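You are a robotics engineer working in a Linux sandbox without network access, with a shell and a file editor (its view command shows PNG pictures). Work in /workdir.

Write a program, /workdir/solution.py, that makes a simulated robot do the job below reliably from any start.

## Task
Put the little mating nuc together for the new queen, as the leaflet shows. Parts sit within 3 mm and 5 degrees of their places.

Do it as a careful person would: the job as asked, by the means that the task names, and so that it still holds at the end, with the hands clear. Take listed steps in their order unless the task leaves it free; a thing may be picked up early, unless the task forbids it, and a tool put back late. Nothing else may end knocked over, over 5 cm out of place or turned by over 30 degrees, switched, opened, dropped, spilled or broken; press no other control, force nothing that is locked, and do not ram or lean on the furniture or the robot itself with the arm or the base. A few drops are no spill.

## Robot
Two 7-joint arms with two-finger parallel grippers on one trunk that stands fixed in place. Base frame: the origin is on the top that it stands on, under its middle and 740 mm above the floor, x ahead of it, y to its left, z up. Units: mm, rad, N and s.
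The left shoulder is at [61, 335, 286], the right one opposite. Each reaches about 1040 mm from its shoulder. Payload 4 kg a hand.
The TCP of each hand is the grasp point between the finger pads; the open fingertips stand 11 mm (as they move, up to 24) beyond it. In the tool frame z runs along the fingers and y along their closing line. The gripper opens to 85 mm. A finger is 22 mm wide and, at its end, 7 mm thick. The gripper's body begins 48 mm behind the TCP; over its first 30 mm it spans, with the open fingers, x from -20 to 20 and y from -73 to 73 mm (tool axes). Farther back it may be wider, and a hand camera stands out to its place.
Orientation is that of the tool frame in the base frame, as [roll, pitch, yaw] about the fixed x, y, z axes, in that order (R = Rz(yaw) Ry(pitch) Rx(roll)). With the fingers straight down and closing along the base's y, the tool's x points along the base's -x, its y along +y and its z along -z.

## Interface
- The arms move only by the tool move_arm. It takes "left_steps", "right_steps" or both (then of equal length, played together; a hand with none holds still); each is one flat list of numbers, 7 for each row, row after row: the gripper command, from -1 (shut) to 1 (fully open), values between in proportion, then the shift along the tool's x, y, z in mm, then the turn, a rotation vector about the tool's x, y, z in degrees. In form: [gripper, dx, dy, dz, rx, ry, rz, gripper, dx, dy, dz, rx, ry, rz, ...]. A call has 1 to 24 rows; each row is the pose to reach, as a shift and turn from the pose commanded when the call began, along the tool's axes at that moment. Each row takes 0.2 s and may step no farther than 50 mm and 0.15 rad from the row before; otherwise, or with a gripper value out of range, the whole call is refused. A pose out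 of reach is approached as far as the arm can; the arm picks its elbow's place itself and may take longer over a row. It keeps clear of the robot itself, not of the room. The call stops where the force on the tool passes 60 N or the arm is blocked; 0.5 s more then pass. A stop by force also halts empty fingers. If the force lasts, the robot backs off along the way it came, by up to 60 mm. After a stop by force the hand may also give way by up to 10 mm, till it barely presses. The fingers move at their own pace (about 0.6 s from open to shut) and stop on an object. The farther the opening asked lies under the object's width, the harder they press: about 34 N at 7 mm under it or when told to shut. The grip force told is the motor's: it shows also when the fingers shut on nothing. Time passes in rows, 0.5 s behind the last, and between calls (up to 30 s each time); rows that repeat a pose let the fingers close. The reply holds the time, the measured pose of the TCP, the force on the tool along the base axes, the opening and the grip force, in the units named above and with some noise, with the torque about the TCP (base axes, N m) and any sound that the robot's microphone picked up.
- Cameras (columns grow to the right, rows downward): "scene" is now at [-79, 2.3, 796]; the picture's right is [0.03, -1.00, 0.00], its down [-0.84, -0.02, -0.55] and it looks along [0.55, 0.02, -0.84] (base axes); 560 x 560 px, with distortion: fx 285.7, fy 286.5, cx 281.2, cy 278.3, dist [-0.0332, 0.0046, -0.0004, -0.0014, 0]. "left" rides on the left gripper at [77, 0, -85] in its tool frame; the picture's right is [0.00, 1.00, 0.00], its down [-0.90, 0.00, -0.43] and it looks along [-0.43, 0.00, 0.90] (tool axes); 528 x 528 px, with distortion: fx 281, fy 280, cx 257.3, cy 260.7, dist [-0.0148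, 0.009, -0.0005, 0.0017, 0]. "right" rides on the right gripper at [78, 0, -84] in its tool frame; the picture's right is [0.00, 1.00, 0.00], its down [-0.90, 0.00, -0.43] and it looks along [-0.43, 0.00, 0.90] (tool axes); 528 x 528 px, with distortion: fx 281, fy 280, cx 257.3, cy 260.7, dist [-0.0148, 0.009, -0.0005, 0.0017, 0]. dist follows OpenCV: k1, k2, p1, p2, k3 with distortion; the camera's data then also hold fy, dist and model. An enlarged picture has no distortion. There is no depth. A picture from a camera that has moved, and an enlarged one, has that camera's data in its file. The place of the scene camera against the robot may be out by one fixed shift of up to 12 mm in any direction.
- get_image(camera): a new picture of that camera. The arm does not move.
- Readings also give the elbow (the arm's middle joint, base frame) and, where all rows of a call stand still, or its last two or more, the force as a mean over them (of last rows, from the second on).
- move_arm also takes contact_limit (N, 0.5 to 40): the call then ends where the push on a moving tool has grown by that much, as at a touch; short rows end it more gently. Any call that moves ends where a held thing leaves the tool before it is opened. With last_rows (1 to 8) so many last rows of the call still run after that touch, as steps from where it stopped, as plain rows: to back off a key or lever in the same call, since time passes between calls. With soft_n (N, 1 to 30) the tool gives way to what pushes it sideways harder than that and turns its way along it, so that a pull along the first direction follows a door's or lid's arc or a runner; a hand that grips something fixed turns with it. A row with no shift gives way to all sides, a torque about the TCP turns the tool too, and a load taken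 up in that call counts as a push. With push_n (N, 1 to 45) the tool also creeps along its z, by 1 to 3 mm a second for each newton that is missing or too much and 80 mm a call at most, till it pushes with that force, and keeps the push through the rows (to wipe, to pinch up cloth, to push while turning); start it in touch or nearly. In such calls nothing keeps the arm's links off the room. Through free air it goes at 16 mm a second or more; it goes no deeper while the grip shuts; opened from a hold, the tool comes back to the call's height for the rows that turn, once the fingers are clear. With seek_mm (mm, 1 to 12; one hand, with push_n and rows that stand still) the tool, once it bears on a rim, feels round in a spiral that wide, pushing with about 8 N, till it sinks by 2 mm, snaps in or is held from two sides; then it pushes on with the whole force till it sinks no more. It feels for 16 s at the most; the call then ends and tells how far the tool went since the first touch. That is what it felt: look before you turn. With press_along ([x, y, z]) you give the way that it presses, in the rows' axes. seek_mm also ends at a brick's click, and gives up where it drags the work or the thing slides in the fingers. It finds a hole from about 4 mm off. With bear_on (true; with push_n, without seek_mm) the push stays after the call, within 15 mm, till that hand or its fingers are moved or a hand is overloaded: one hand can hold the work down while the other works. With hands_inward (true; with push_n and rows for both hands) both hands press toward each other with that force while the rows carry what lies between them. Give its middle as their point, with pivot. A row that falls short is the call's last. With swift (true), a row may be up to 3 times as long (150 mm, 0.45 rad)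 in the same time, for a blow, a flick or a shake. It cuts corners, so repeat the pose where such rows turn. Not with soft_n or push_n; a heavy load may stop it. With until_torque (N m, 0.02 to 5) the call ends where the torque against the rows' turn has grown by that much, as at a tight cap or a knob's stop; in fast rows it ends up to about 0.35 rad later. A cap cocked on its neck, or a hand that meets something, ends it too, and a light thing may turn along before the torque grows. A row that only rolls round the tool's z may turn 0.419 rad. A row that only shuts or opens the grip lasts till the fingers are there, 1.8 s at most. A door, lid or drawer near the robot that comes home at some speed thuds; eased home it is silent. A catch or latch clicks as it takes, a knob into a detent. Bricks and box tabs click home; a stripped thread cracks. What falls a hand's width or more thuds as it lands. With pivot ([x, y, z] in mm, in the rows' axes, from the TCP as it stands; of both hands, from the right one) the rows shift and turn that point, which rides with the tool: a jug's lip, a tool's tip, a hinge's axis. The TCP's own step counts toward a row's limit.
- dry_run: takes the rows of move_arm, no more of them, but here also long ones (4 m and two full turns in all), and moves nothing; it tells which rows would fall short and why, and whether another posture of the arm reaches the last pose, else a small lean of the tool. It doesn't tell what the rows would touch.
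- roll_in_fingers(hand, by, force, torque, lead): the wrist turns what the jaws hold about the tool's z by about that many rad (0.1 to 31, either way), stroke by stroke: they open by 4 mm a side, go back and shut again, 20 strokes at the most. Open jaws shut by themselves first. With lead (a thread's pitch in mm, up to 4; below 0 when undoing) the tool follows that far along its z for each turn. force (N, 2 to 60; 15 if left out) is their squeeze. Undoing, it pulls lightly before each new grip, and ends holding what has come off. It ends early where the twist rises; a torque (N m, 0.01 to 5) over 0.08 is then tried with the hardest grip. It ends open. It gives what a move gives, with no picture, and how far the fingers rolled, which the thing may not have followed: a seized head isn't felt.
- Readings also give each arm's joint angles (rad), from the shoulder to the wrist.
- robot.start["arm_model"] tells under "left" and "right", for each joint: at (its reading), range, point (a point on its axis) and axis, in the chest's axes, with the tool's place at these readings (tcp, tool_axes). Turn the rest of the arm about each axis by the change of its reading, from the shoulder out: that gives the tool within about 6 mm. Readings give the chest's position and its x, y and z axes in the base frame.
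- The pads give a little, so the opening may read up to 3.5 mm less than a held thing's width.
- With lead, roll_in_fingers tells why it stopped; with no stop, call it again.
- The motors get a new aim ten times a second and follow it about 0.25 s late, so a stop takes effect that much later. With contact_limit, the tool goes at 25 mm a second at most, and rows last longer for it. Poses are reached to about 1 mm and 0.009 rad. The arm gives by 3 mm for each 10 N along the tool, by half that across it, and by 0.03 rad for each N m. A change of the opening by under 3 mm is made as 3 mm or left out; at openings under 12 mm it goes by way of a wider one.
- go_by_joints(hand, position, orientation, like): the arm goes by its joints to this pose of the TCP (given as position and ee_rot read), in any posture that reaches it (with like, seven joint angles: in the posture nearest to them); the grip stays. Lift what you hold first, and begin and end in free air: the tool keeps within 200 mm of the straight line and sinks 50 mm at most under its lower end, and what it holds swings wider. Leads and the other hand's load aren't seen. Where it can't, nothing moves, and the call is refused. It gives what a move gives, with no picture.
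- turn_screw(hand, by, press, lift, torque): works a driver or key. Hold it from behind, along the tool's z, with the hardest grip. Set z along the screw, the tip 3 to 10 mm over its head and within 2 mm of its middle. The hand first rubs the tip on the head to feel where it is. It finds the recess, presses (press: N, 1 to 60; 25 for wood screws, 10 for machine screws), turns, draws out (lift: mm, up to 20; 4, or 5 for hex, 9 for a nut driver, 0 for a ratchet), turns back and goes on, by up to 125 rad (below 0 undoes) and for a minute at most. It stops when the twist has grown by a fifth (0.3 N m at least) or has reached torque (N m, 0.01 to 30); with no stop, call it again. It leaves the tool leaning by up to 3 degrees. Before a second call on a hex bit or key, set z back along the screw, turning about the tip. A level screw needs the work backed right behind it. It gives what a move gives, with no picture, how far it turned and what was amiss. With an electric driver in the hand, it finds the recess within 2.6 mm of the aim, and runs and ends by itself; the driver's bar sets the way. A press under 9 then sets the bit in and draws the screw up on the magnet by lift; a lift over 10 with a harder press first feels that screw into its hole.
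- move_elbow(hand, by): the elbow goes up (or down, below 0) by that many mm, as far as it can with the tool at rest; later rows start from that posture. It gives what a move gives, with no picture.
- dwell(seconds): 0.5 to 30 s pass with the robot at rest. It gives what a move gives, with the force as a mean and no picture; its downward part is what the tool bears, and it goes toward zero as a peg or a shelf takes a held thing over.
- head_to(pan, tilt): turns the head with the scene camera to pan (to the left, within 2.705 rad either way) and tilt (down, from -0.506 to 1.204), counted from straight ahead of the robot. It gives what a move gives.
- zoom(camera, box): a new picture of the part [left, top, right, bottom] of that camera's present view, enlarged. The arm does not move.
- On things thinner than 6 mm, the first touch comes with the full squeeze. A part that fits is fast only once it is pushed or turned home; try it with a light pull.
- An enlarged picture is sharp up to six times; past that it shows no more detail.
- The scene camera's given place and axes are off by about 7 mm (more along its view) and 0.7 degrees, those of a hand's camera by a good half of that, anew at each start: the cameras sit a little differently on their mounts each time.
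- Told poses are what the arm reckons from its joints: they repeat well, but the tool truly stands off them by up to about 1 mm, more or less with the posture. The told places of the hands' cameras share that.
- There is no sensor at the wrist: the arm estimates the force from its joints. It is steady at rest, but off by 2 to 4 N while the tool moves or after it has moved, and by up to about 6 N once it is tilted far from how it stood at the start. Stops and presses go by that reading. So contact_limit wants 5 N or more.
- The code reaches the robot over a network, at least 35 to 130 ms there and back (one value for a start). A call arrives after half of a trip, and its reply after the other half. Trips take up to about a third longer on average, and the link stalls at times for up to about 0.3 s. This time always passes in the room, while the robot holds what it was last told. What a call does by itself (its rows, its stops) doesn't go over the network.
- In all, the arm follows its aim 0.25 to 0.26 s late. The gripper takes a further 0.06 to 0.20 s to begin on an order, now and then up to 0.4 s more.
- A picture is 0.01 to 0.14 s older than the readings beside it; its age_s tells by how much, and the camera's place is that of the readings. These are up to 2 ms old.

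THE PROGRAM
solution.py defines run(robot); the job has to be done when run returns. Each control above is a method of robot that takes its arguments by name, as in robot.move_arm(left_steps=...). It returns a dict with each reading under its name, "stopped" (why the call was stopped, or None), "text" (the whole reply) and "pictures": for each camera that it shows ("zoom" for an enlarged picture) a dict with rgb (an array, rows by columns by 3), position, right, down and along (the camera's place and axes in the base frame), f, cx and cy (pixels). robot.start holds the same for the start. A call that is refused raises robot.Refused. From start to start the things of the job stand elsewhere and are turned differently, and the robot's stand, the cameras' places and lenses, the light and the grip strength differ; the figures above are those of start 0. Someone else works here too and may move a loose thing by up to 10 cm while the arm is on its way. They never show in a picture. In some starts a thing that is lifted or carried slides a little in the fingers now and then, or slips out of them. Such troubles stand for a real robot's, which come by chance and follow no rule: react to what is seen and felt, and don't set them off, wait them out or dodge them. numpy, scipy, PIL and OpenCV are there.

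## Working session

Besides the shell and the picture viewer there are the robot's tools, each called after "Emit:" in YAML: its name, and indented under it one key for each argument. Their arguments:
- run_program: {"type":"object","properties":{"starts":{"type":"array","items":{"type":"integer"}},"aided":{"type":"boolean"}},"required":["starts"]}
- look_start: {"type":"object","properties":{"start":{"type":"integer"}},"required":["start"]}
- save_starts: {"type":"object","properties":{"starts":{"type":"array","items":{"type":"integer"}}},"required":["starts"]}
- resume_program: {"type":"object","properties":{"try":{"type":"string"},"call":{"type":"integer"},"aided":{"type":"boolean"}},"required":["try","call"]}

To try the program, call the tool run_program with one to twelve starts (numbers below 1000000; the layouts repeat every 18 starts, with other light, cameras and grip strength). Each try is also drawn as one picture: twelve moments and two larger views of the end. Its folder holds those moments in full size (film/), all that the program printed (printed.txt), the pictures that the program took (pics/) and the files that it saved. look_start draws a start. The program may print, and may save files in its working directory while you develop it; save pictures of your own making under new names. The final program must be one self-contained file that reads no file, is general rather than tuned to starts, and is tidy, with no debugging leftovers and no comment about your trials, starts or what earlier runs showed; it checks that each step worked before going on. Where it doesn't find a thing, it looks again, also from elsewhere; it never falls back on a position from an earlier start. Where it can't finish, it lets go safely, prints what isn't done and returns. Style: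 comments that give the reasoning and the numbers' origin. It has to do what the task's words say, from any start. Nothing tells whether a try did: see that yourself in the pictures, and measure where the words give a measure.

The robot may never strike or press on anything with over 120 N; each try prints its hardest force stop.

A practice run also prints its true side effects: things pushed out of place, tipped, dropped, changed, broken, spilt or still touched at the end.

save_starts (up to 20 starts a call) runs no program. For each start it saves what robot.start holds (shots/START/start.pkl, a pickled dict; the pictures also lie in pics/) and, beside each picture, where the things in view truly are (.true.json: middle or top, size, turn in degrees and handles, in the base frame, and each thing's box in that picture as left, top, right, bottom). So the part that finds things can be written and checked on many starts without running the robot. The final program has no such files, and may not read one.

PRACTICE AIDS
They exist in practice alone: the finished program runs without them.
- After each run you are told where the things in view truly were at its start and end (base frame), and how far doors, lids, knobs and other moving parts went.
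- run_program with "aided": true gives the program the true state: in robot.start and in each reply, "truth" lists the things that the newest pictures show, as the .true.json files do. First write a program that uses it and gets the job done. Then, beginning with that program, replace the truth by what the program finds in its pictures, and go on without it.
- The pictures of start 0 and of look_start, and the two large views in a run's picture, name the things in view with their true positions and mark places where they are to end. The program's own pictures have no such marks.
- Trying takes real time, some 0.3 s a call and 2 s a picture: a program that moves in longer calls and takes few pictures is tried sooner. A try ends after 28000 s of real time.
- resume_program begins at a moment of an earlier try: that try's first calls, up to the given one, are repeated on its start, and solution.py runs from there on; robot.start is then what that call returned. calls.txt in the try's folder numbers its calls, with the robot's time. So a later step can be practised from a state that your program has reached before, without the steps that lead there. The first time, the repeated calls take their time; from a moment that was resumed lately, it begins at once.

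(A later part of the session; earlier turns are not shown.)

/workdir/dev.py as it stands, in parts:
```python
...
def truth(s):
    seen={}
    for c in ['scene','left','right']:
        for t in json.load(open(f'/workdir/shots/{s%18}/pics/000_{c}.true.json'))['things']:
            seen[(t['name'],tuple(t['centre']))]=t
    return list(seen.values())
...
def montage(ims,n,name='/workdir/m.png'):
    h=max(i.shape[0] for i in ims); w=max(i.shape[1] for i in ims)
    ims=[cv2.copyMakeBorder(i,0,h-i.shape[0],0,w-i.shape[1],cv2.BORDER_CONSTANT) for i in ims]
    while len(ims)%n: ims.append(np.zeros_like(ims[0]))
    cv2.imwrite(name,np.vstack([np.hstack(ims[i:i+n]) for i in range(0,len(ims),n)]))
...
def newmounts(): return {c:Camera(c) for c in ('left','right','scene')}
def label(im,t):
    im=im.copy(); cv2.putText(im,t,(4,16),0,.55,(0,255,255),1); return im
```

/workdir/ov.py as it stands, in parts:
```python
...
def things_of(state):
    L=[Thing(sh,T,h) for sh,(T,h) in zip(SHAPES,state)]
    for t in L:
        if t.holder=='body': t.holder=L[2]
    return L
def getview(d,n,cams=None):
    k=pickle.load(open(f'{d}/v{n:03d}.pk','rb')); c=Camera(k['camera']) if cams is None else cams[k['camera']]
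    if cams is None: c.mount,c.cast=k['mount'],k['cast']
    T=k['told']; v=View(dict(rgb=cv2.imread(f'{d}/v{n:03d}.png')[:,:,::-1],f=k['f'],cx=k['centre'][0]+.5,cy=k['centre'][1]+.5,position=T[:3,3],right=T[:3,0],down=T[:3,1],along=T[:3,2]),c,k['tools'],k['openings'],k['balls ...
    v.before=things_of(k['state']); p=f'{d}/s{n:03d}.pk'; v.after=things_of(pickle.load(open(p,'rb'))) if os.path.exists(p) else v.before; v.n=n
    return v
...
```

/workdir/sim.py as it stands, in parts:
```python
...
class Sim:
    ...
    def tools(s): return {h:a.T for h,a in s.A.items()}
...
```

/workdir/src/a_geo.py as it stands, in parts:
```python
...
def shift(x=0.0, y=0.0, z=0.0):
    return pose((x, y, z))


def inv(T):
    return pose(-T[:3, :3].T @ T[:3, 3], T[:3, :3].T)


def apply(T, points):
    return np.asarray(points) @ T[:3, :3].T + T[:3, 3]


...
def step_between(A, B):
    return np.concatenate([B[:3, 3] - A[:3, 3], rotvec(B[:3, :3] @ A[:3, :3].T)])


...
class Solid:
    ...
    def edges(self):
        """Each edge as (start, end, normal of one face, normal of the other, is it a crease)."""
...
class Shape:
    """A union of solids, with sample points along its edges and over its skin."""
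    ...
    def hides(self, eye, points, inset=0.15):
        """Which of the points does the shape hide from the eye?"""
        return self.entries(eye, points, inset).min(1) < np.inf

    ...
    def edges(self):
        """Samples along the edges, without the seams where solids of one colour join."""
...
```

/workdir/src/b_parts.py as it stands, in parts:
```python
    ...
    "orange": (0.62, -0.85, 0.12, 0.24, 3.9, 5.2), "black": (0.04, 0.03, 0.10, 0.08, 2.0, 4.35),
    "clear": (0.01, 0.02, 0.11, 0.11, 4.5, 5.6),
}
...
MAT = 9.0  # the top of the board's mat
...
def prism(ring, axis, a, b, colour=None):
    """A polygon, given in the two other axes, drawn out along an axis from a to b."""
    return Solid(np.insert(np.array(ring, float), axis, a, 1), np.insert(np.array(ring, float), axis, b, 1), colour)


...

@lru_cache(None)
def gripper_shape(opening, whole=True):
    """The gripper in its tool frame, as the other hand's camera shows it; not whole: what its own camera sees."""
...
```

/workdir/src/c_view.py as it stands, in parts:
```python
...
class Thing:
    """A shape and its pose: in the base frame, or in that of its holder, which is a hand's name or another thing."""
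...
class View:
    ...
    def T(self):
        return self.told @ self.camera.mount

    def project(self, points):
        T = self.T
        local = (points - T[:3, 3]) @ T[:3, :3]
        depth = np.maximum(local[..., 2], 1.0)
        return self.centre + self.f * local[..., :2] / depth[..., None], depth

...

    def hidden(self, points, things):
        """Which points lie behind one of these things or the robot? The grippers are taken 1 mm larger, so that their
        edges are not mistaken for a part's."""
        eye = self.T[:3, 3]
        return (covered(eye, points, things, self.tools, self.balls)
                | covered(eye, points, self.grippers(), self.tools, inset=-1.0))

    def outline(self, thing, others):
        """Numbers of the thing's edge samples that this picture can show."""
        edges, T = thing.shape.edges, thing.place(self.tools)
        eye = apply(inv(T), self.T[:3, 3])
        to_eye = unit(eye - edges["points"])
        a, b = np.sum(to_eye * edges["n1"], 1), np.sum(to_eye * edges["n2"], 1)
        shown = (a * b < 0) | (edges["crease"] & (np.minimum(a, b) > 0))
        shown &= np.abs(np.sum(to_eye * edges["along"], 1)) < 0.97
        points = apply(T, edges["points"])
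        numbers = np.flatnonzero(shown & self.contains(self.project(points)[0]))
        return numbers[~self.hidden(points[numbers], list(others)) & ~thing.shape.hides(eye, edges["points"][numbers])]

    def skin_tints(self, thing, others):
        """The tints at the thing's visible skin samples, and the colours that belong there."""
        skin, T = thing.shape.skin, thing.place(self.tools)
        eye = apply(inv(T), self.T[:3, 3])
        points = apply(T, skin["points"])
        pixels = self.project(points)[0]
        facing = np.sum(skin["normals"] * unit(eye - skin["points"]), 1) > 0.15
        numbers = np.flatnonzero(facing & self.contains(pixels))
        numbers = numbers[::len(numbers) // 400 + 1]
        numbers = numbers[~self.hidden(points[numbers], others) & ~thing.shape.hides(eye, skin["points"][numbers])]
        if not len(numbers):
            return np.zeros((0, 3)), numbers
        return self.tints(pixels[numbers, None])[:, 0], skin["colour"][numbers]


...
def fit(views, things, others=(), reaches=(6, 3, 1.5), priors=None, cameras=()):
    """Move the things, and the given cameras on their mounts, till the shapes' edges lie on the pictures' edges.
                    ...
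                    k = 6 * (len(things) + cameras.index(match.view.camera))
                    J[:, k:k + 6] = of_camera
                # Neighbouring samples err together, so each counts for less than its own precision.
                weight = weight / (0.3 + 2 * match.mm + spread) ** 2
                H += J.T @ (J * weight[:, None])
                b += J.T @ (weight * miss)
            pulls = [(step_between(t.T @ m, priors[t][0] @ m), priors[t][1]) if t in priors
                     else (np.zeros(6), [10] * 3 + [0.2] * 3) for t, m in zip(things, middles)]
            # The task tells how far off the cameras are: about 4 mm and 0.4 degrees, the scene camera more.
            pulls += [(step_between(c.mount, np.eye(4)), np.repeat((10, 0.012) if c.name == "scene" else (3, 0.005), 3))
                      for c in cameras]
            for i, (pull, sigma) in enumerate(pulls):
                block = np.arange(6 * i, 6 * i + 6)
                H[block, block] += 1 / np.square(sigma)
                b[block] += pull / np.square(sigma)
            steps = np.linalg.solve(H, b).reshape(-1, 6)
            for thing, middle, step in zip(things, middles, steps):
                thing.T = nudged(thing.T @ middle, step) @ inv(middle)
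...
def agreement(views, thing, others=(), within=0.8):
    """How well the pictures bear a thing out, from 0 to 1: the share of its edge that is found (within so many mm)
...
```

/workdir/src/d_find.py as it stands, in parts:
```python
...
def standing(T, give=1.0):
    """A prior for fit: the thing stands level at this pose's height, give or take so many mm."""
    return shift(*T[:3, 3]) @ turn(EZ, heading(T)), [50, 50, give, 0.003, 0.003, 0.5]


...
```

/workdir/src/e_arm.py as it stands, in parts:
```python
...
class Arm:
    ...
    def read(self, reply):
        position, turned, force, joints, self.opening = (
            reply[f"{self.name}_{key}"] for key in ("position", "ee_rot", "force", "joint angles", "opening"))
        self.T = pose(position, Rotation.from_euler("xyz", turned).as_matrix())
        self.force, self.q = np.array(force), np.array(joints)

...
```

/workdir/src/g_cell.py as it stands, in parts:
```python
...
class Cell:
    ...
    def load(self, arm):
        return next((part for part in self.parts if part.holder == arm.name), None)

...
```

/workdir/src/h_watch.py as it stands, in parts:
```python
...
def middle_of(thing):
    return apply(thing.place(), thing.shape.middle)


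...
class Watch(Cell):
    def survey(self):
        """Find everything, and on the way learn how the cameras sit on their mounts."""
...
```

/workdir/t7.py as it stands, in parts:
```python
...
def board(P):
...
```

```bash
cd /workdir && export OMP_NUM_THREADS=1 OPENBLAS_NUM_THREADS=1 && cut -c1-230 runs/008_start3/log.txt | tail -52; grep "view.*_show\|view [0-9]* [a-z]* $" runs/008_start11/log.txt
```

```text
   best roof spot<survey 0.48 0.48 0.01 0.01 0.01 0.01 (147.7 114.0 9.1|-0.3 0.2 -44.9)
   best feeder spot<survey 0.33 0.31 0.30 0.29 0.13 0.02 (516.2 -254.8 9.1|-0.2 -0.2 -25.1)
   best entrance slide spot<survey 0.45 0.25 0.18 0.15 0.13 0.08 0.01 0.01 (540.4 28.8 22.1|89.1 25.4 84.1)
mounts (9.3 -1.0 1.0|-0.1 -0.4 -0.1)[-0.09 -0.  ] (-0.5 1.9 -0.9|-0.1 -0.1 0.2)[-0.08 -0.02] (0.5 -0.4 0.2|-0.1 0.2 -0.2)[-0.07 -0.04]
== plan roof right w 14 30 cost 0.0 (0.0 0.0 62.5|180.0 0.0 0.0) lean 0 0.1s
#26 t83 r travel<pick n=12 (150.8 114.6 126.0|179.8 0.2 -45.0) err [ 2.4  0.5 -0.5] 0.13 F [-0.7  0.8  1.9] o30.0 [ 1.6  0.6  0.4  1.8 -0.3  0.9 -1.9] 
#27 view 9 right pick
   track roof 0.58 True d2.2 (149.5 114.1 9.1|0.5 0.1 -44.8)  inbody (278.3 -61.8 -0.3|0.4 0.0 157.7)
#28 t84 r shift_to<close_on<pick n=1 (150.6 112.0 126.9|-179.8 -0.1 -45.0) err [ 1.7 -1.3  0.3] 0.35 F [-0.9 -0.6 -0.6] o30.0  
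#29 t85 r shift_to<close_on<pick n=1 (149.2 113.5 126.6|-179.5 0.3 -44.5) err [0.3 0.2 0. ] 0.43 F [-0.6 -2.1 -0.4] o30.0  
#30 t86 r shift_to<close_on<pick n=2 (148.7 113.0 93.1|-179.7 0.1 -45.0) err [-0.4 -0.5 -0.5] 0.25 F [-0.3  0.7  0.6] o30.0  
#31 t87 r shift_to<close_on<pick n=1 (148.7 114.0 93.4|-179.6 0.2 -45.0) err [-0.4  0.5 -0.2] 0.24 F [ 0.4 -0.1 -0.4] o30.0  
#32 t88 r shift_to<close_on<pick n=1 (149.5 114.1 94.3|-179.3 -0.1 -44.5) err [0.4 0.6 0.7] 0.47 F [-0.4  0.4 -0.6] o30.0  
#33 t90 r feel_to<close_on<pick n=5 (149.3 112.5 70.7|-179.7 0.1 -45.0) err [ 0.1 -1.2 -0.9] 0.21 F [-2.1 -0.7  1.2] o30.0  
#34 t91 r shift_to<close_on<pick n=1 (148.9 114.7 72.4|-179.6 0.1 -44.9) err [-0.3  1.   0.8] 0.13 F [-2.5 -1.2  0.8] o30.0  
#35 t91 r shift_to<close_on<pick n=1 (149.4 113.5 71.4|-179.3 -0.2 -44.9) err [ 0.2 -0.2 -0.2] 0.41 F [-0.5 -0.3  0.1] o30.0  
#36 t92 r shift_to<close_on<pick n=1 (149.7 113.6 71.5|-179.4 0.5 -45.0) err [ 0.5 -0.1 -0.1] 0.48 F [-1.2 -0.2  0.4] o30.0  
#37 t94 r jaws<close_on<pick n=1 (149.8 113.6 71.6|-179.4 0.5 -45.0) err [0.1 0.  0.1] 0.00 F [-0.7 -0.1  1. ] o16.0  
#38 t95 r feel_to<pick n=4 (149.7 113.3 86.9|-179.3 0.5 -44.9) err [-0.1 -0.3  0.3] 0.16 F [ 1.   0.5 -1.2] o16.0  
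#39 t96 r travel<pick n=1 (149.4 113.6 96.4|-179.6 0.3 -45.0) err [-0.4  0.  -0.2] 0.32 F [-0.4 -1.8 -2.6] o16.0  
#40 view 10 right pick
   track roof 0.48 True d1.3  slid (0.5 0.5 -0.0|-0.1 0.4 -0.0) inbody (279.5 -61.2 24.6|0.4 -0.2 157.5)
#41 t102 r travel n=16 (472.7 -88.4 329.0|-100.2 0.3 0.0) err [ 2.7  1.6 -1. ] 0.36 F [-5.2 -0.5 -2.5] o16.0 [-0.4  0.6 -0.3  1.9 -1.3  1.4  0.9] 
#42 view 11 scene 
#43 t106 l travel n=19 (485.7 128.9 352.7|-100.0 -0.3 -179.9) err [ 1.3  0.1 -1.4] 0.36 F [-1.5  0.4 -2.1] o85.3 [ 0.1  0.6  0.4  1.8 -1.4  1.8 -2.2] 
#44 view 12 left 
#46 t113 l travel n=24 (462.0 66.3 463.8|140.1 0.0 -0.1) err [-0.3  0.6  0.4] 0.14 F [-0.2  0.7 -2.4] o85.3 [ 0.3  0.2  0.2  1.3 -0.7  1.5 -0.1] 
#47 view 13 left 
#48 t116 l travel<park n=9 (441.0 420.7 348.0|179.5 -0.1 -0.1) err [ 1.   0.7 -2. ] 0.51 F [-0.2  0.6  0.2] o85.3 [ 0.1  0.2  0.4  1.5 -0.1  1.4  0.3] 
#49 t119 r travel n=11 (383.2 -49.9 226.2|-179.8 0.3 -22.4) err [ 0.4 -0.9 -0.4] 0.19 F [ 0.1 -0.5 -2.5] o16.0 [ 0.9  0.4  0.2  1.7 -0.1  1.1 -1. ] 
#50 t122 l travel<go_and_see<onlooker n=10 (465.1 92.2 256.4|-179.8 51.6 60.0) err [-0.2 -0.9 -0.1] 0.18 F [-1.   0.4 -4.2] o85.3 [ 0.2  0.7  0.3  1.5 -0.9  1.7 -0.7] 
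#51 view 14 left sight
   track roof 0.31 True d7.2  slid (-6.2 1.1 -1.9|-0.0 0.2 -0.1) inbody (5.7 1.2 156.8|0.1 0.0 -179.8)
   track nuc body 0.35 True d16.0 (375.5 -63.3 7.5|-0.1 -0.0 157.6) 
#52 t124 r shift_to n=2 (381.3 -65.3 194.8|-179.8 0.3 -22.4) err [-0.4 -0.4 -0.3] 0.15 F [-0.5  0.  -0.3] o16.0  
#53 t125 r shift_to n=1 (381.5 -65.2 194.6|-179.8 0.3 -22.4) err [-0.2 -0.3 -0.5] 0.15 F [-0.3  0.  -0.2] o16.0  
#54 t126 r shift_to n=1 (382.5 -64.1 196.3|-179.8 0.3 -22.9) err [0.8 0.8 1.2] 0.43 F [-0.5 -0.7 -1.2] o16.0  
#55 view 15 left sight
   track roof 0.29 True d1.9  slid (-7.0 1.1 -3.1|0.1 0.4 -0.1) inbody (0.2 -1.4 129.4|0.2 -0.2 179.6)
   track nuc body 0.30 True d0.3 (375.4 -63.4 7.7|-0.1 -0.0 157.5) 
#56 t127 r shift_to n=1 (381.5 -65.4 193.4|179.5 0.5 -22.4) err [-0.8 -0.2 -0.6] 0.48 F [-0.2  0.6 -2. ] o16.0  
#57 t128 r shift_to n=1 (382.4 -65.4 193.8|179.9 0.8 -22.4) err [ 0.1 -0.2 -0.2] 0.40 F [-0.8 -1.5 -1.5] o16.0  
#58 t129 r shift_to n=1 (382.3 -65.7 194.7|-179.8 0.3 -22.9) err [ 0.  -0.5  0.7] 0.46 F [-1.6 -0.6 -2.4] o16.0  
#59 t131 r feel_to n=20 (382.3 -64.7 178.5|-179.8 0.5 -22.9) err [ 0.   0.4 41.5] 0.43 F [0.6 0.3 2.1] o16.0  STOP stopped in row 8 (right hand): the force on the tool changed by as much as was asked; the 
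#60 view 16 left sight
   track roof 0.33 True d3.8  slid (-5.3 4.4 -3.5|0.3 0.1 0.0) inbody (-1.1 2.2 111.9|0.4 0.3 179.5)
   track nuc body 0.36 True d0.2 (375.5 -63.4 7.8|-0.1 0.0 157.6) 
#61 t133 r jaws<let_go n=1 (382.1 -64.8 178.5|-179.8 0.5 -22.8) err [-0.2 -0.1  0. ] 0.11 F [0.2 0.1 1.2] o22.4  
#62 t134 r let_go n=4 (382.5 -65.0 234.0|-179.7 0.3 -22.8) err [0.1 0.2 0.5] 0.16 F [-0.8  0.2 -1.8] o22.4  
#63 view 17 left sight
   track roof 0.56 True d21.5 (374.2 -78.8 113.8|4.3 2.8 -22.6)  inbody (-4.6 14.7 106.0|4.3 2.8 179.8)
   track nuc body 0.31 True d0.1 (375.6 -63.4 7.7|-0.1 0.0 157.6) 
#138 view 37 scene 
#141 view 38 right 
#144 view 39 right 
#178 view 47 scene 
#181 view 48 right 
#184 view 49 right 
```

```bash
cd /workdir && export OMP_NUM_THREADS=1 OPENBLAS_NUM_THREADS=1 && python ov.py 008_start3 11 12 13 14 16 17
```

```text
(no output)
```

View /workdir/m.png

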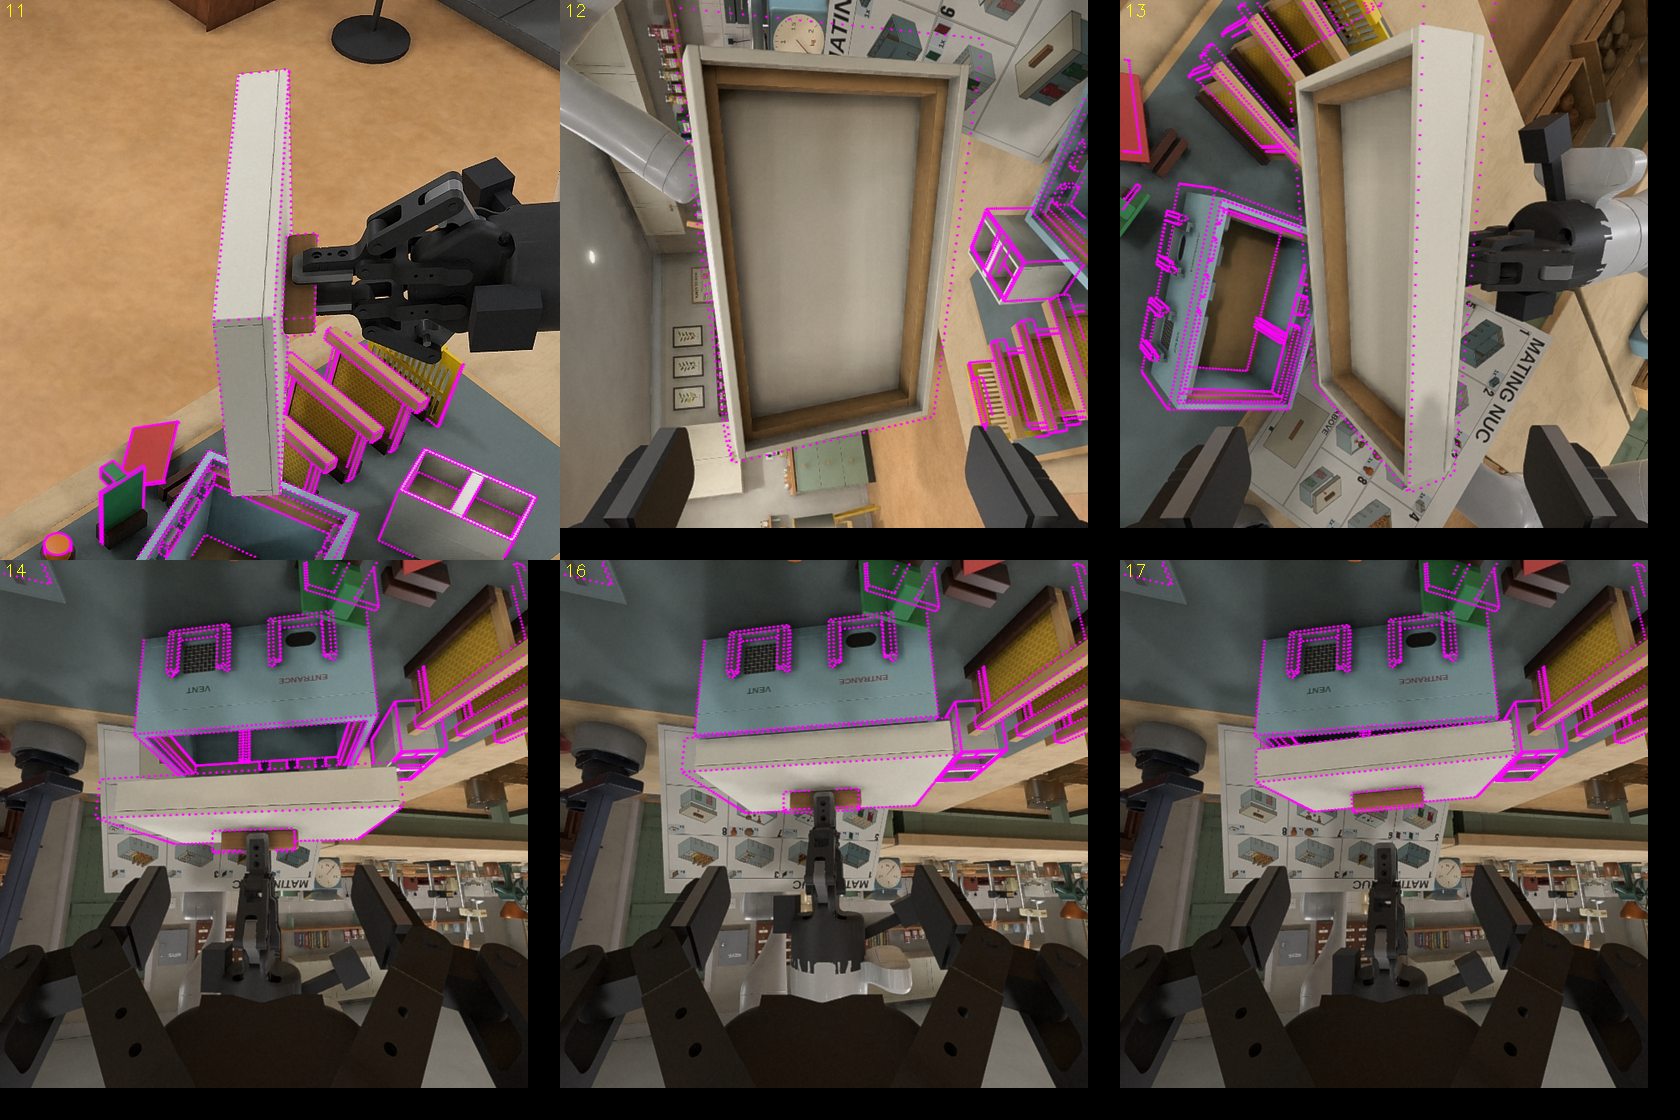

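```bash
cd /workdir && export OMP_NUM_THREADS=1 OPENBLAS_NUM_THREADS=1 && python ov.py 008_start3 sv 3 4 5 6 7 8; grep -h "mounts" runs/008_*/log.txt; head -32 runs/008_start3/log.txt | cut -c1-200
```

```text
mounts (-9.5 3.3 -21.3|0.1 -0.2 -0.0)[-0.03 -0.1 ] (3.6 5.8 -0.2|0.9 -0.1 -0.0)[-0.07 -0.07] (0.2 5.9 -4.2|0.1 -0.2 0.2)[-0.05 -0.14]
mounts (-2.4 -6.8 9.3|-0.2 0.3 0.0)[-0.08 -0.04] (-1.3 1.2 5.3|0.1 -0.0 -0.0)[-0.06 -0.02] (-2.1 2.5 -3.2|0.7 0.4 0.0)[-0.07 -0.04]
mounts (1.0 2.9 -5.8|-0.3 0.1 0.6)[-0.09 -0.04] (2.3 4.0 -0.5|0.5 -0.3 0.4)[-0.11  0.  ] (0.5 7.0 5.4|0.1 -0.4 -0.0)[-0.09 -0.  ]
mounts (4.6 4.3 -10.5|-0.5 0.2 0.6)[-0.08 -0.01] (-0.7 -0.9 -1.5|-0.0 0.1 -0.0)[-0.07 -0.03] (-3.7 5.7 -1.4|-0.2 0.1 0.3)[-0.08 -0.02]
mounts (-3.3 -7.7 6.8|-0.4 0.6 0.4)[-0.01 -0.06] (4.1 1.0 2.9|0.0 -0.3 0.1)[-0.15  0.03] (-2.8 2.8 1.6|-0.0 0.0 0.4)[-0.08 -0.04]
mounts (9.3 -1.0 1.0|-0.1 -0.4 -0.1)[-0.09 -0.  ] (-0.5 1.9 -0.9|-0.1 -0.1 0.2)[-0.08 -0.02] (0.5 -0.4 0.2|-0.1 0.2 -0.2)[-0.07 -0.04]
mounts (-0.0 4.7 3.0|0.3 0.3 -0.4)[-0.03 -0.07] (4.5 -0.5 3.6|-0.1 -0.2 -0.0)[-0.15  0.01] (-0.7 -4.5 4.4|-0.5 0.2 -0.4)[-0.06 -0.06]
#1 t1 l survey n=1 (422.3 181.4 350.7|-179.9 0.2 -179.9) err [-0.1 -0.4  0.7] 0.11 F [ 0.4  0.3 -0.1] o85.3  
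#2 t2 r survey n=1 (335.4 -171.2 381.9|-179.9 -0.1 -180.0) err [-0.1  0.   0. ] 0.00 F [0.3 0.1 0.1] o85.3  
#5 t13 l travel<park<survey n=46 (440.7 420.4 350.0|180.0 0.0 -180.0) err [0.7 0.4 0. ] 0.08 F [ 0.1 -0.6  0.5] o85.3 [-0.2  0.2  0.   1.5 -0.   1.4 -2.9] 
#7 t22 r travel<park<survey n=38 (440.1 -419.9 350.2|-179.5 -0.2 -120.0) err [0.1 0.1 0.2] 0.53 F [-2.4  0.2  2. ] o85.3 [ 0.4  0.2  0.9  1.5 -0.2  1.5 -1.7] 
#8 view 1 scene survey
   best board/leaflet survey 0.15 0.12 (399.1 -21.3 -0.1|0.0 0.0 135.3)
#9 view 2 scene survey
#12 t36 l travel<go_and_see<survey n=45 (231.8 175.6 242.6|180.0 -3.5 -179.8) err [ 0.4 -0.2 -0.3] 0.21 F [0.3 0.1 0. ] o85.3 [ 0.3 -0.1 -0.4  2.1 -0.1  1.1  2.5] 
#13 view 3 left survey
#14 t39 l travel<go_and_see<survey n=6 (314.3 -40.2 286.2|-179.7 16.3 -179.8) err [0.6 0.6 0.4] 0.37 F [ 0.  -0.2  0.2] o85.3  
#15 view 4 left survey
#17 t47 l travel<go_and_see<survey n=31 (396.9 -14.0 225.2|179.9 16.4 59.8) err [ 0.4 -0.7 -0. ] 0.21 F [-0.2  0.7 -1.6] o85.3 [ 0.7  0.5  0.1  1.6 -0.4  1.1 -1.5] 
#18 view 5 left survey
#19 t50 l travel<park<survey n=11 (440.5 420.1 350.4|-179.8 0.2 59.8) err [0.5 0.1 0.4] 0.32 F [ 0.1 -0.9 -0.5] o85.3 [ 0.1  0.2  0.4  1.5 -0.1  1.5 -0.7] 
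#20 t53 r travel<go_and_see<survey n=7 (608.6 -186.1 236.7|179.5 -3.5 -120.0) err [0.3 0.2 0.2] 0.49 F [-1.6  1.4 -1. ] o85.3  
#21 view 6 right survey
#22 t55 r travel<go_and_see<survey n=6 (380.4 -103.1 280.4|-179.8 16.5 -90.2) err [-0.2 -1.1 -0.7] 0.31 F [-3.1  0.8  1.3] o85.3  
#23 view 7 right survey
#24 t59 r travel<go_and_see<survey n=16 (403.8 -28.7 221.2|-180.0 16.7 30.4) err [ 0.6 -0.9  0.8] 0.45 F [-0.6  1.  -0.5] o85.3 [ 0.8  0.6  0.1  1.3 -0.1  1.5 -0.1] 
#25 view 8 right survey
   best board/leaflet survey 0.11 0.05 (400.4 -25.6 -1.0|0.0 -0.1 134.9)
   best nuc body survey 0.35 0.27 0.27 (383.0 -48.6 8.7|-0.1 -0.1 157.3)
   best board/leaflet survey 0.57 0.36 (194.1 -228.6 1.0|0.1 0.1 135.5)
   best queen excluder spot<survey 0.34 (698.6 -219.7 8.0|0.3 1.8 134.9)
   best comb frame spot<survey 0.42 (576.7 -94.8 8.9|-0.3 0.2 135.2)
   best comb frame spot<survey 0.31 (616.0 -135.6 8.8|0.1 -0.7 135.0)
   best comb frame spot<survey 0.32 (657.6 -177.1 9.1|-0.3 -0.2 135.1)
   best vent slide spot<survey 0.22 0.15 (495.0 41.8 8.2|1.1 0.5 134.6)
   best entrance slide spot<survey 0.01 0.01 (546.6 -10.6 8.7|-0.2 0.4 -44.7)
   best crown board spot<survey 0.45 0.34 (265.3 231.7 19.4|0.5 -0.1 135.1)
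   best cork spot<survey 0.42 (399.5 143.1 21.5|0.3 0.1 135.1)
   best cell plug spot<survey 0.32 (447.5 94.8 10.4|0.4 0.2 135.1)
```

View /workdir/m.png

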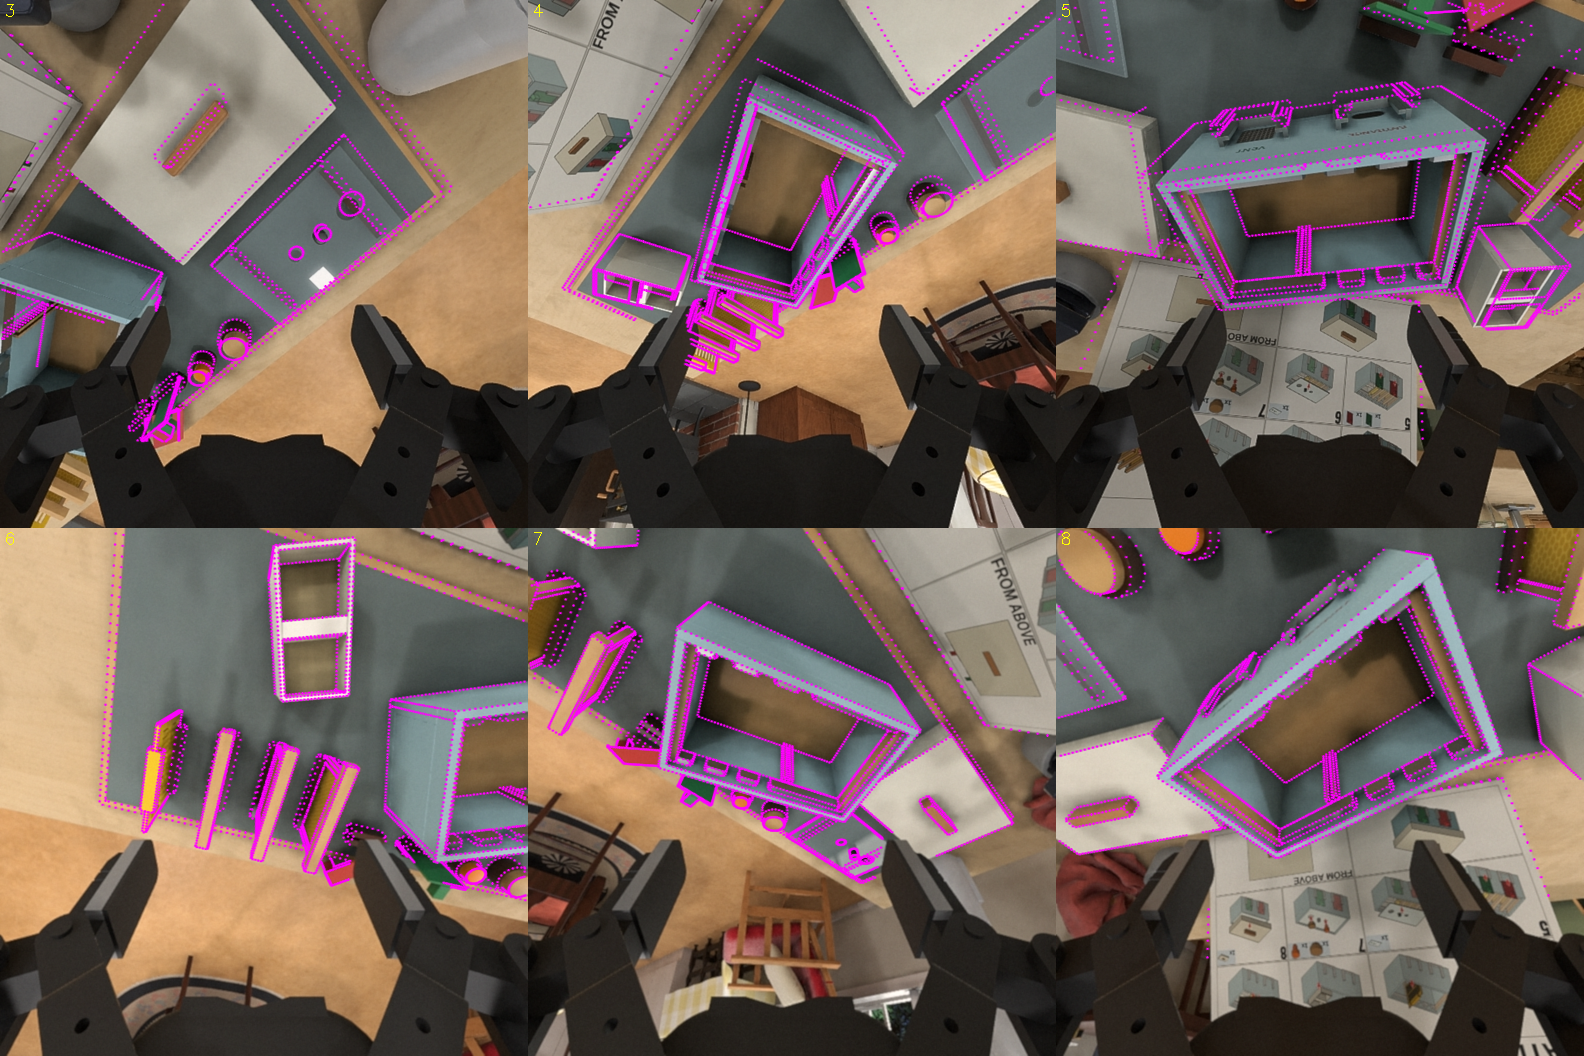

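```bash
cd /workdir && export OMP_NUM_THREADS=1 OPENBLAS_NUM_THREADS=1 && cat > c1.py <<'E'
from ov import *
def svview(d,n):
    st,m=pickle.load(open(d+'/survey.pk','rb')); cams=newmounts()
    for c in cams: cams[c].mount,cams[c].cast=m[c]
    return getview(d,n,cams),things_of(st)
if __name__=='__main__':
  ims=[]
  for s,n in((3,3),(3,6),(1,4),(1,7),(0,4),(11,7)):
    v,L=svview('runs/008_start%d'%s,n); h=v.camera.name
    G=Shape([so for i,so in enumerate(gripper_shape(round(v.openings[h]),False).solids) if i in(0,1,3,4)],1.5)
    e=G.edges['points']; eye=apply(inv(v.tools[h]),v.T[:3,3]); e=e[~G.hides(eye,e)]
    u=v.project(apply(v.tools[h],e))[0]; sc=2.2
    im=cv2.resize(cv2.convertScaleAbs(v.rgb[:,:,::-1],alpha=1.6),None,fx=sc,fy=sc,interpolation=cv2.INTER_CUBIC)
    for x,y in (u+.5)*sc-.5: cv2.circle(im,(int(x*16),int(y*16)),12,(255,0,255),-1,cv2.LINE_AA,4)
    ims.append(label(im[600:980,130:1030],'%d %s'%(s,h)))
  montage(ims,2)
E
python c1.py
```

```text
(no output)
```

View /workdir/m.png

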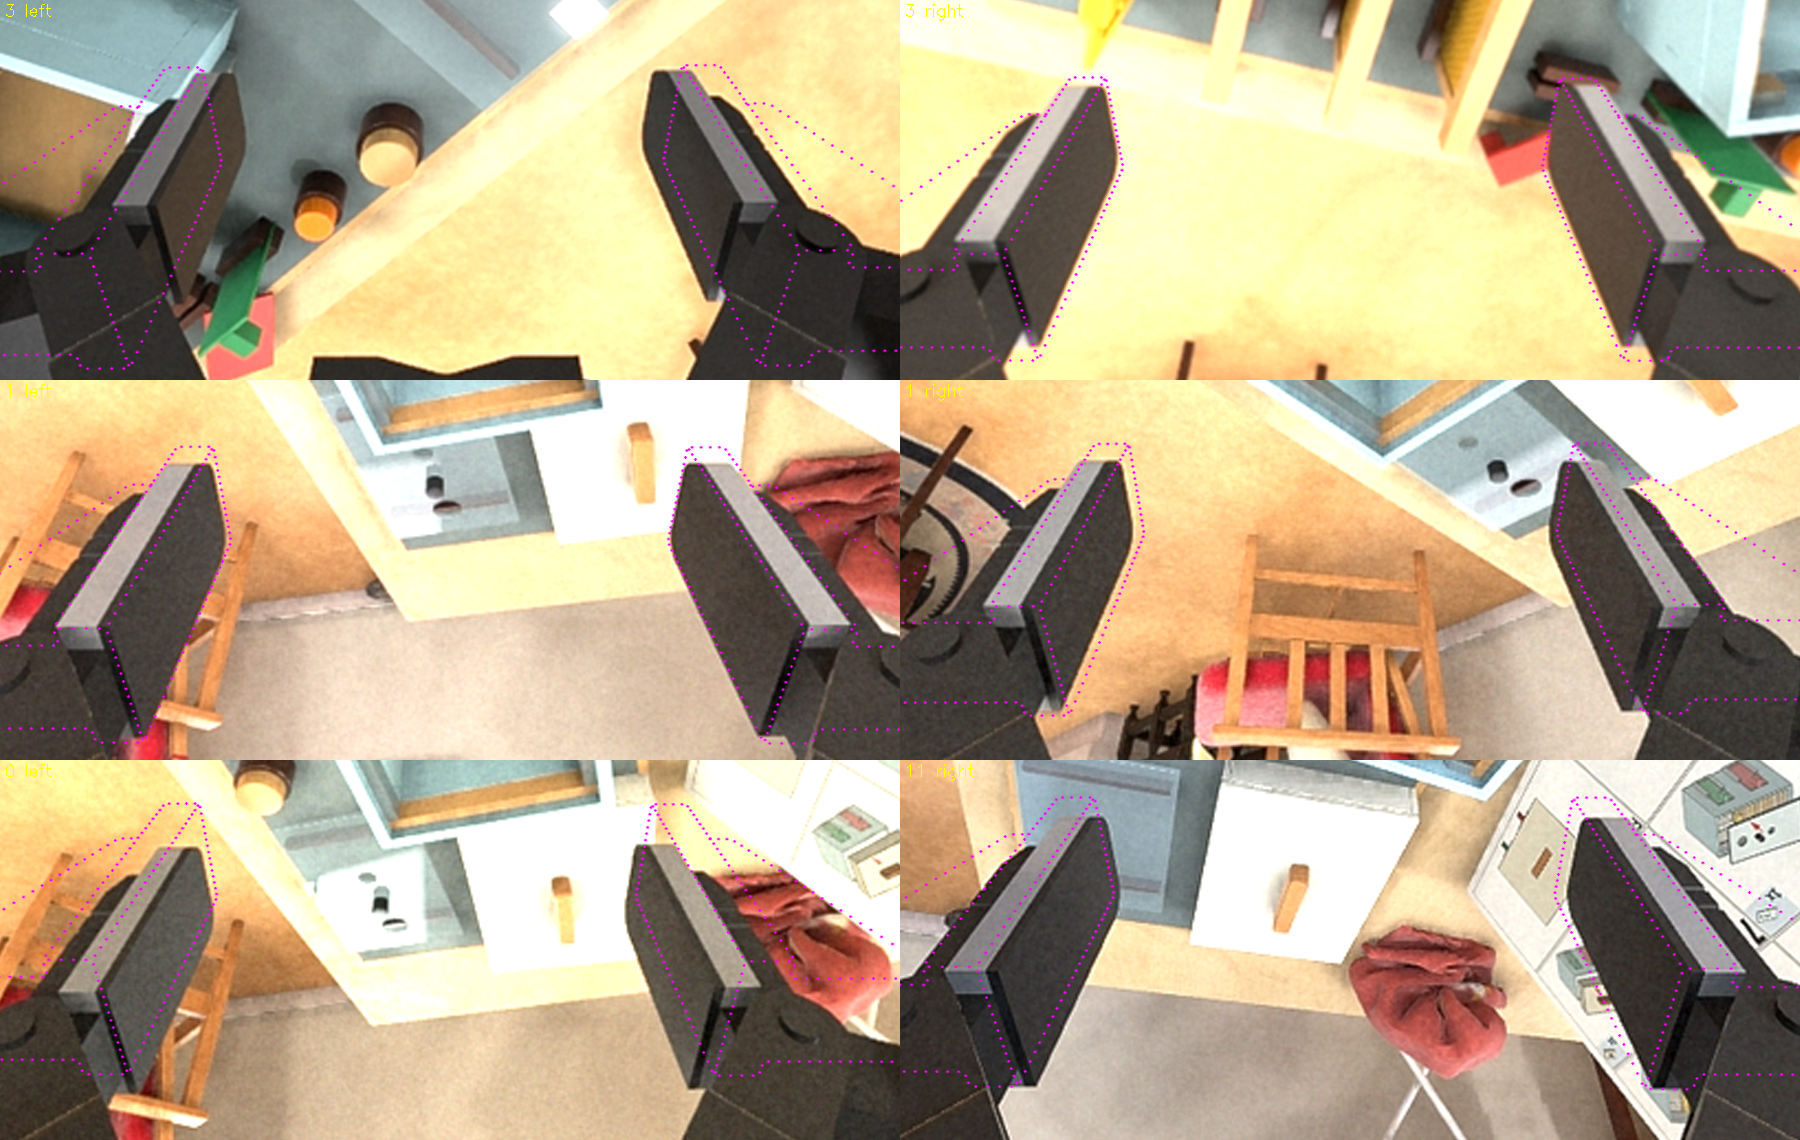

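```bash
cd /workdir && export OMP_NUM_THREADS=1 OPENBLAS_NUM_THREADS=1 && cat > ed.py <<'E'
def sub(f,a,b):
    f='/workdir/src/'+f if '/' not in f and f[1]=='_' else f
    s=open(f).read(); assert s.count(a)==1,(f,a,s.count(a)); open(f,'w').write(s.replace(a,b))
E
python - <<'E'
from ed import sub
sub('c_view.py','''    def hidden(self, points, things):
        """Which points lie behind one of these things or the robot? The grippers are taken 1 mm larger, so that their
        edges are not mistaken for a part's."""
        eye = self.T[:3, 3]
''','''    def hidden(self, thing, points, things):
        """Which of a thing's points lie behind one of these things or the robot? The grippers are taken 1 mm larger,
        so that their edges are not mistaken for a part's."""
        eye = self.T[:3, 3]
        if thing.shape is PADS:
            return np.full(len(points), thing.holder != self.camera.name)
''')
sub('c_view.py',"self.hidden(points[numbers], list(others))","self.hidden(thing, points[numbers], list(others))")
sub('c_view.py',"self.hidden(points[numbers], others)","self.hidden(thing, points[numbers], others)")
sub('b_parts.py','''    "clear": (0.01''','''    "pad": (0.05, -0.02, 0.15, 0.15, 2.0, 5.0),
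    "clear": (0.01''')
sub('b_parts.py','''@lru_cache(None)
def gripper_shape''','''PADS = Shape([prism([(-11, -26), (11, -26), (11, 9), (9, 11), (-9, 11), (-11, 9)], 1, s * 42.5, s * 49, "pad")
              for s in (1, -1)], 1.5)  # of the open gripper, in its tool frame


@lru_cache(None)
def gripper_shape''')
sub('c_view.py','''            # The task tells how far off the cameras are: about 4 mm and 0.4 degrees, the scene camera more.
            pulls += [(step_between(c.mount, np.eye(4)), np.repeat((10, 0.012) if c.name == "scene" else (3, 0.005), 3))''','''            # The task tells how far off the cameras are: about 4 mm and 0.4 degrees, the scene camera more.
            pulls += [(step_between(c.mount, np.eye(4)), np.repeat((12, 0.012) if c.name == "scene" else (6, 0.005), 3))''')
E
cat > c2.py <<'E'
from c1 import *
import c1,ov,dev
def mk(a=11,tip=11,back=-26,inner=42.5,th=6.5,c=2):
    return Shape([prism([(-a,back),(a,back),(a,tip-c),(a-c,tip),(c-a,tip),(-a,tip-c)],1,s*inner,s*(inner+th),"pad") for s in (1,-1)],1.5)
FIX=[1e-3]*3+[1e-5]*3
R=[]
for s in (0,1,2,3,7,11,13):
    d='runs/008_start%d'%s
    st,m=pickle.load(open(d+'/survey.pk','rb')); cams=newmounts(); L=things_of(st); board,body=L[0],L[2]
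    for c in cams: cams[c].cast=m[c][1]
    V=[getview(d,n,cams) for n in range(3,9)]; t0=time.time(); m0={}
    for h in('left','right'):
        pads=Thing(PADS,np.eye(4),h); vs=[v for v in V if v.camera.name==h]
        fit(vs,[pads],(),(16,10,6,3,1.5,1),{pads:(pads.T,FIX)},[cams[h]]); m0[h]=cams[h].mount
        print(s,h,'pads %.2f'%agreement(vs,pads),fmt(m0[h]),'%.1fs'%(time.time()-t0))
    pri={board: standing(board.T @ shift(z=-board.T[2, 3]), 0.3), body: standing(body.T @ shift(z=MAT - body.T[2, 3]), 0.3)}
    fit(V,[board,body],L,(6,4,2.5,1.5,1.5),pri,[cams['left'],cams['right']])
    for h in('left','right'):
        vs=[v for v in V if v.camera.name==h]; pads=Thing(PADS,np.eye(4),h)
        fit(vs,[pads],(),(4,2,1,1))
        print('    ',h,fmt(cams[h].mount),'old',fmt(m[h][0]),'body %.2f'%agreement(vs,body,L),'pads at',fmt(pads.T)); R.append(apply(pads.T,PADS.middle)-PADS.middle)
    t=[t for t in truth(s) if t['name']=='nuc body'][0]; print('     body',middle_of(body),t['centre'])
print(np.mean(R,0),np.std(R,0))
E
python c2.py
```

```text
0 left pads 0.52 (4.6 -2.5 -3.8 | 0.04 0.19 0.23) 0.1s
0 right pads 0.55 (1.0 4.7 -3.7 | 0.02 -0.00 0.08) 0.3s
     left (2.7 -1.7 -4.8 | 0.12 0.50 0.34) old (3.6 5.8 -0.2 | 0.93 -0.09 -0.02) body 0.55 pads at (-0.2 -1.3 -1.1 | -0.13 -0.08 -0.04)
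     right (-0.7 5.9 -4.4 | 0.17 0.03 0.21) old (0.2 5.9 -4.2 | 0.12 -0.16 0.18) body 0.55 pads at (-0.7 -1.7 -1.0 | -0.13 -0.15 -0.01)
     body [438.37  56.07  62.58] [438.0, 57.0, 63.0]
1 left pads 0.49 (-1.1 0.1 6.0 | -0.02 0.05 0.07) 0.1s
1 right pads 0.46 (0.7 -0.4 -3.0 | 0.01 0.01 -0.02) 0.2s
     left (-1.3 1.2 5.3 | 0.11 -0.01 -0.01) old (-1.3 1.2 5.3 | 0.11 -0.03 -0.02) body 0.55 pads at (-0.4 -0.3 -1.0 | 0.18 0.27 -0.01)
     right (-2.1 2.5 -3.2 | 0.71 0.38 0.02) old (-2.1 2.5 -3.2 | 0.69 0.36 0.01) body 0.49 pads at (-1.5 -2.2 -0.5 | -0.32 0.63 -0.08)
     body [503.75  32.67  62.8 ] [503.0, 34.0, 63.0]
2 left pads 0.53 (3.0 0.0 3.5 | -0.02 -0.00 0.07) 0.1s
2 right pads 0.52 (-2.3 1.7 1.9 | -0.06 0.05 0.15) 0.2s
     left (4.1 1.0 3.0 | 0.03 -0.28 0.08) old (4.1 1.0 2.9 | 0.02 -0.26 0.08) body 0.54 pads at (-0.5 0.5 -0.9 | 0.17 0.21 -0.02)
     right (-2.8 2.9 1.6 | -0.03 0.04 0.35) old (-2.8 2.8 1.6 | -0.05 0.03 0.35) body 0.59 pads at (-0.9 -0.6 -0.8 | -0.04 0.40 0.13)
     body [421.15  93.9   62.93] [421.0, 95.0, 63.0]
3 left pads 0.42 (-0.9 0.5 -16.1 | -0.01 -0.05 0.13) 0.1s
3 right pads 0.44 (1.0 0.5 1.5 | -0.00 0.02 -0.06) 0.2s
     left (-0.0 1.4 -17.6 | 0.26 -0.28 0.36) old (-0.5 1.9 -0.9 | -0.06 -0.06 0.21) body 0.49 pads at (0.2 0.2 -1.4 | -0.05 0.21 0.03)
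     right (0.0 -1.2 -0.1 | -0.29 0.21 -0.14) old (0.5 -0.4 0.2 | -0.08 0.20 -0.23) body 0.49 pads at (1.8 -0.6 -1.1 | -0.05 -0.26 -0.02)
     body [384.52 -45.3   62.76] [386.0, -45.0, 63.0]
7 left pads 0.54 (3.4 -0.0 4.9 | -0.02 0.07 -0.00) 0.1s
7 right pads 0.55 (1.8 -1.8 5.9 | 0.03 -0.14 -0.36) 0.2s
     left (4.6 -0.6 3.6 | -0.12 -0.18 -0.02) old (4.5 -0.5 3.6 | -0.12 -0.17 -0.01) body 0.43 pads at (1.0 0.7 -1.1 | 0.31 0.04 0.18)
     right (-0.7 -4.6 4.5 | -0.46 0.21 -0.42) old (-0.7 -4.5 4.4 | -0.46 0.20 -0.42) body 0.36 pads at (2.5 -1.7 -0.7 | -0.35 -0.47 0.01)
     body [417.65  -0.72  62.91] [419.0, 0.0, 63.0]
11 left pads 0.47 (0.5 2.0 0.3 | 0.00 0.00 0.13) 0.1s
11 right pads 0.50 (-2.0 5.0 5.9 | -0.07 -0.10 -0.11) 0.2s
     left (2.3 4.1 -0.5 | 0.50 -0.28 0.37) old (2.3 4.0 -0.5 | 0.48 -0.28 0.37) body 0.55 pads at (-0.8 1.1 -1.0 | 0.08 0.46 0.18)
     right (0.5 7.1 5.4 | 0.11 -0.40 -0.02) old (0.5 7.0 5.4 | 0.10 -0.41 -0.03) body 0.52 pads at (-1.3 1.9 -1.1 | 0.11 0.54 0.17)
     body [411.42  35.37  62.81] [411.0, 34.0, 63.0]
13 left pads 0.47 (-0.6 -0.5 -0.6 | -0.01 0.04 -0.04) 0.1s
13 right pads 0.49 (-4.6 6.0 -0.4 | -0.09 0.06 0.14) 0.2s
     left (-0.7 -0.9 -1.5 | -0.02 0.12 -0.03) old (-0.7 -0.9 -1.5 | -0.02 0.13 -0.03) body 0.50 pads at (0.8 0.1 -0.6 | 0.03 0.11 0.12)
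     right (-3.8 5.9 -1.4 | -0.14 0.12 0.30) old (-3.7 5.7 -1.4 | -0.16 0.10 0.30) body 0.60 pads at (0.6 0.7 -0.9 | -0.00 0.47 0.11)
     body [417.31  88.74  62.76] [419.0, 88.0, 63.0]
[ 0.02 -0.23 -0.93] [1.16 1.17 0.22]
```

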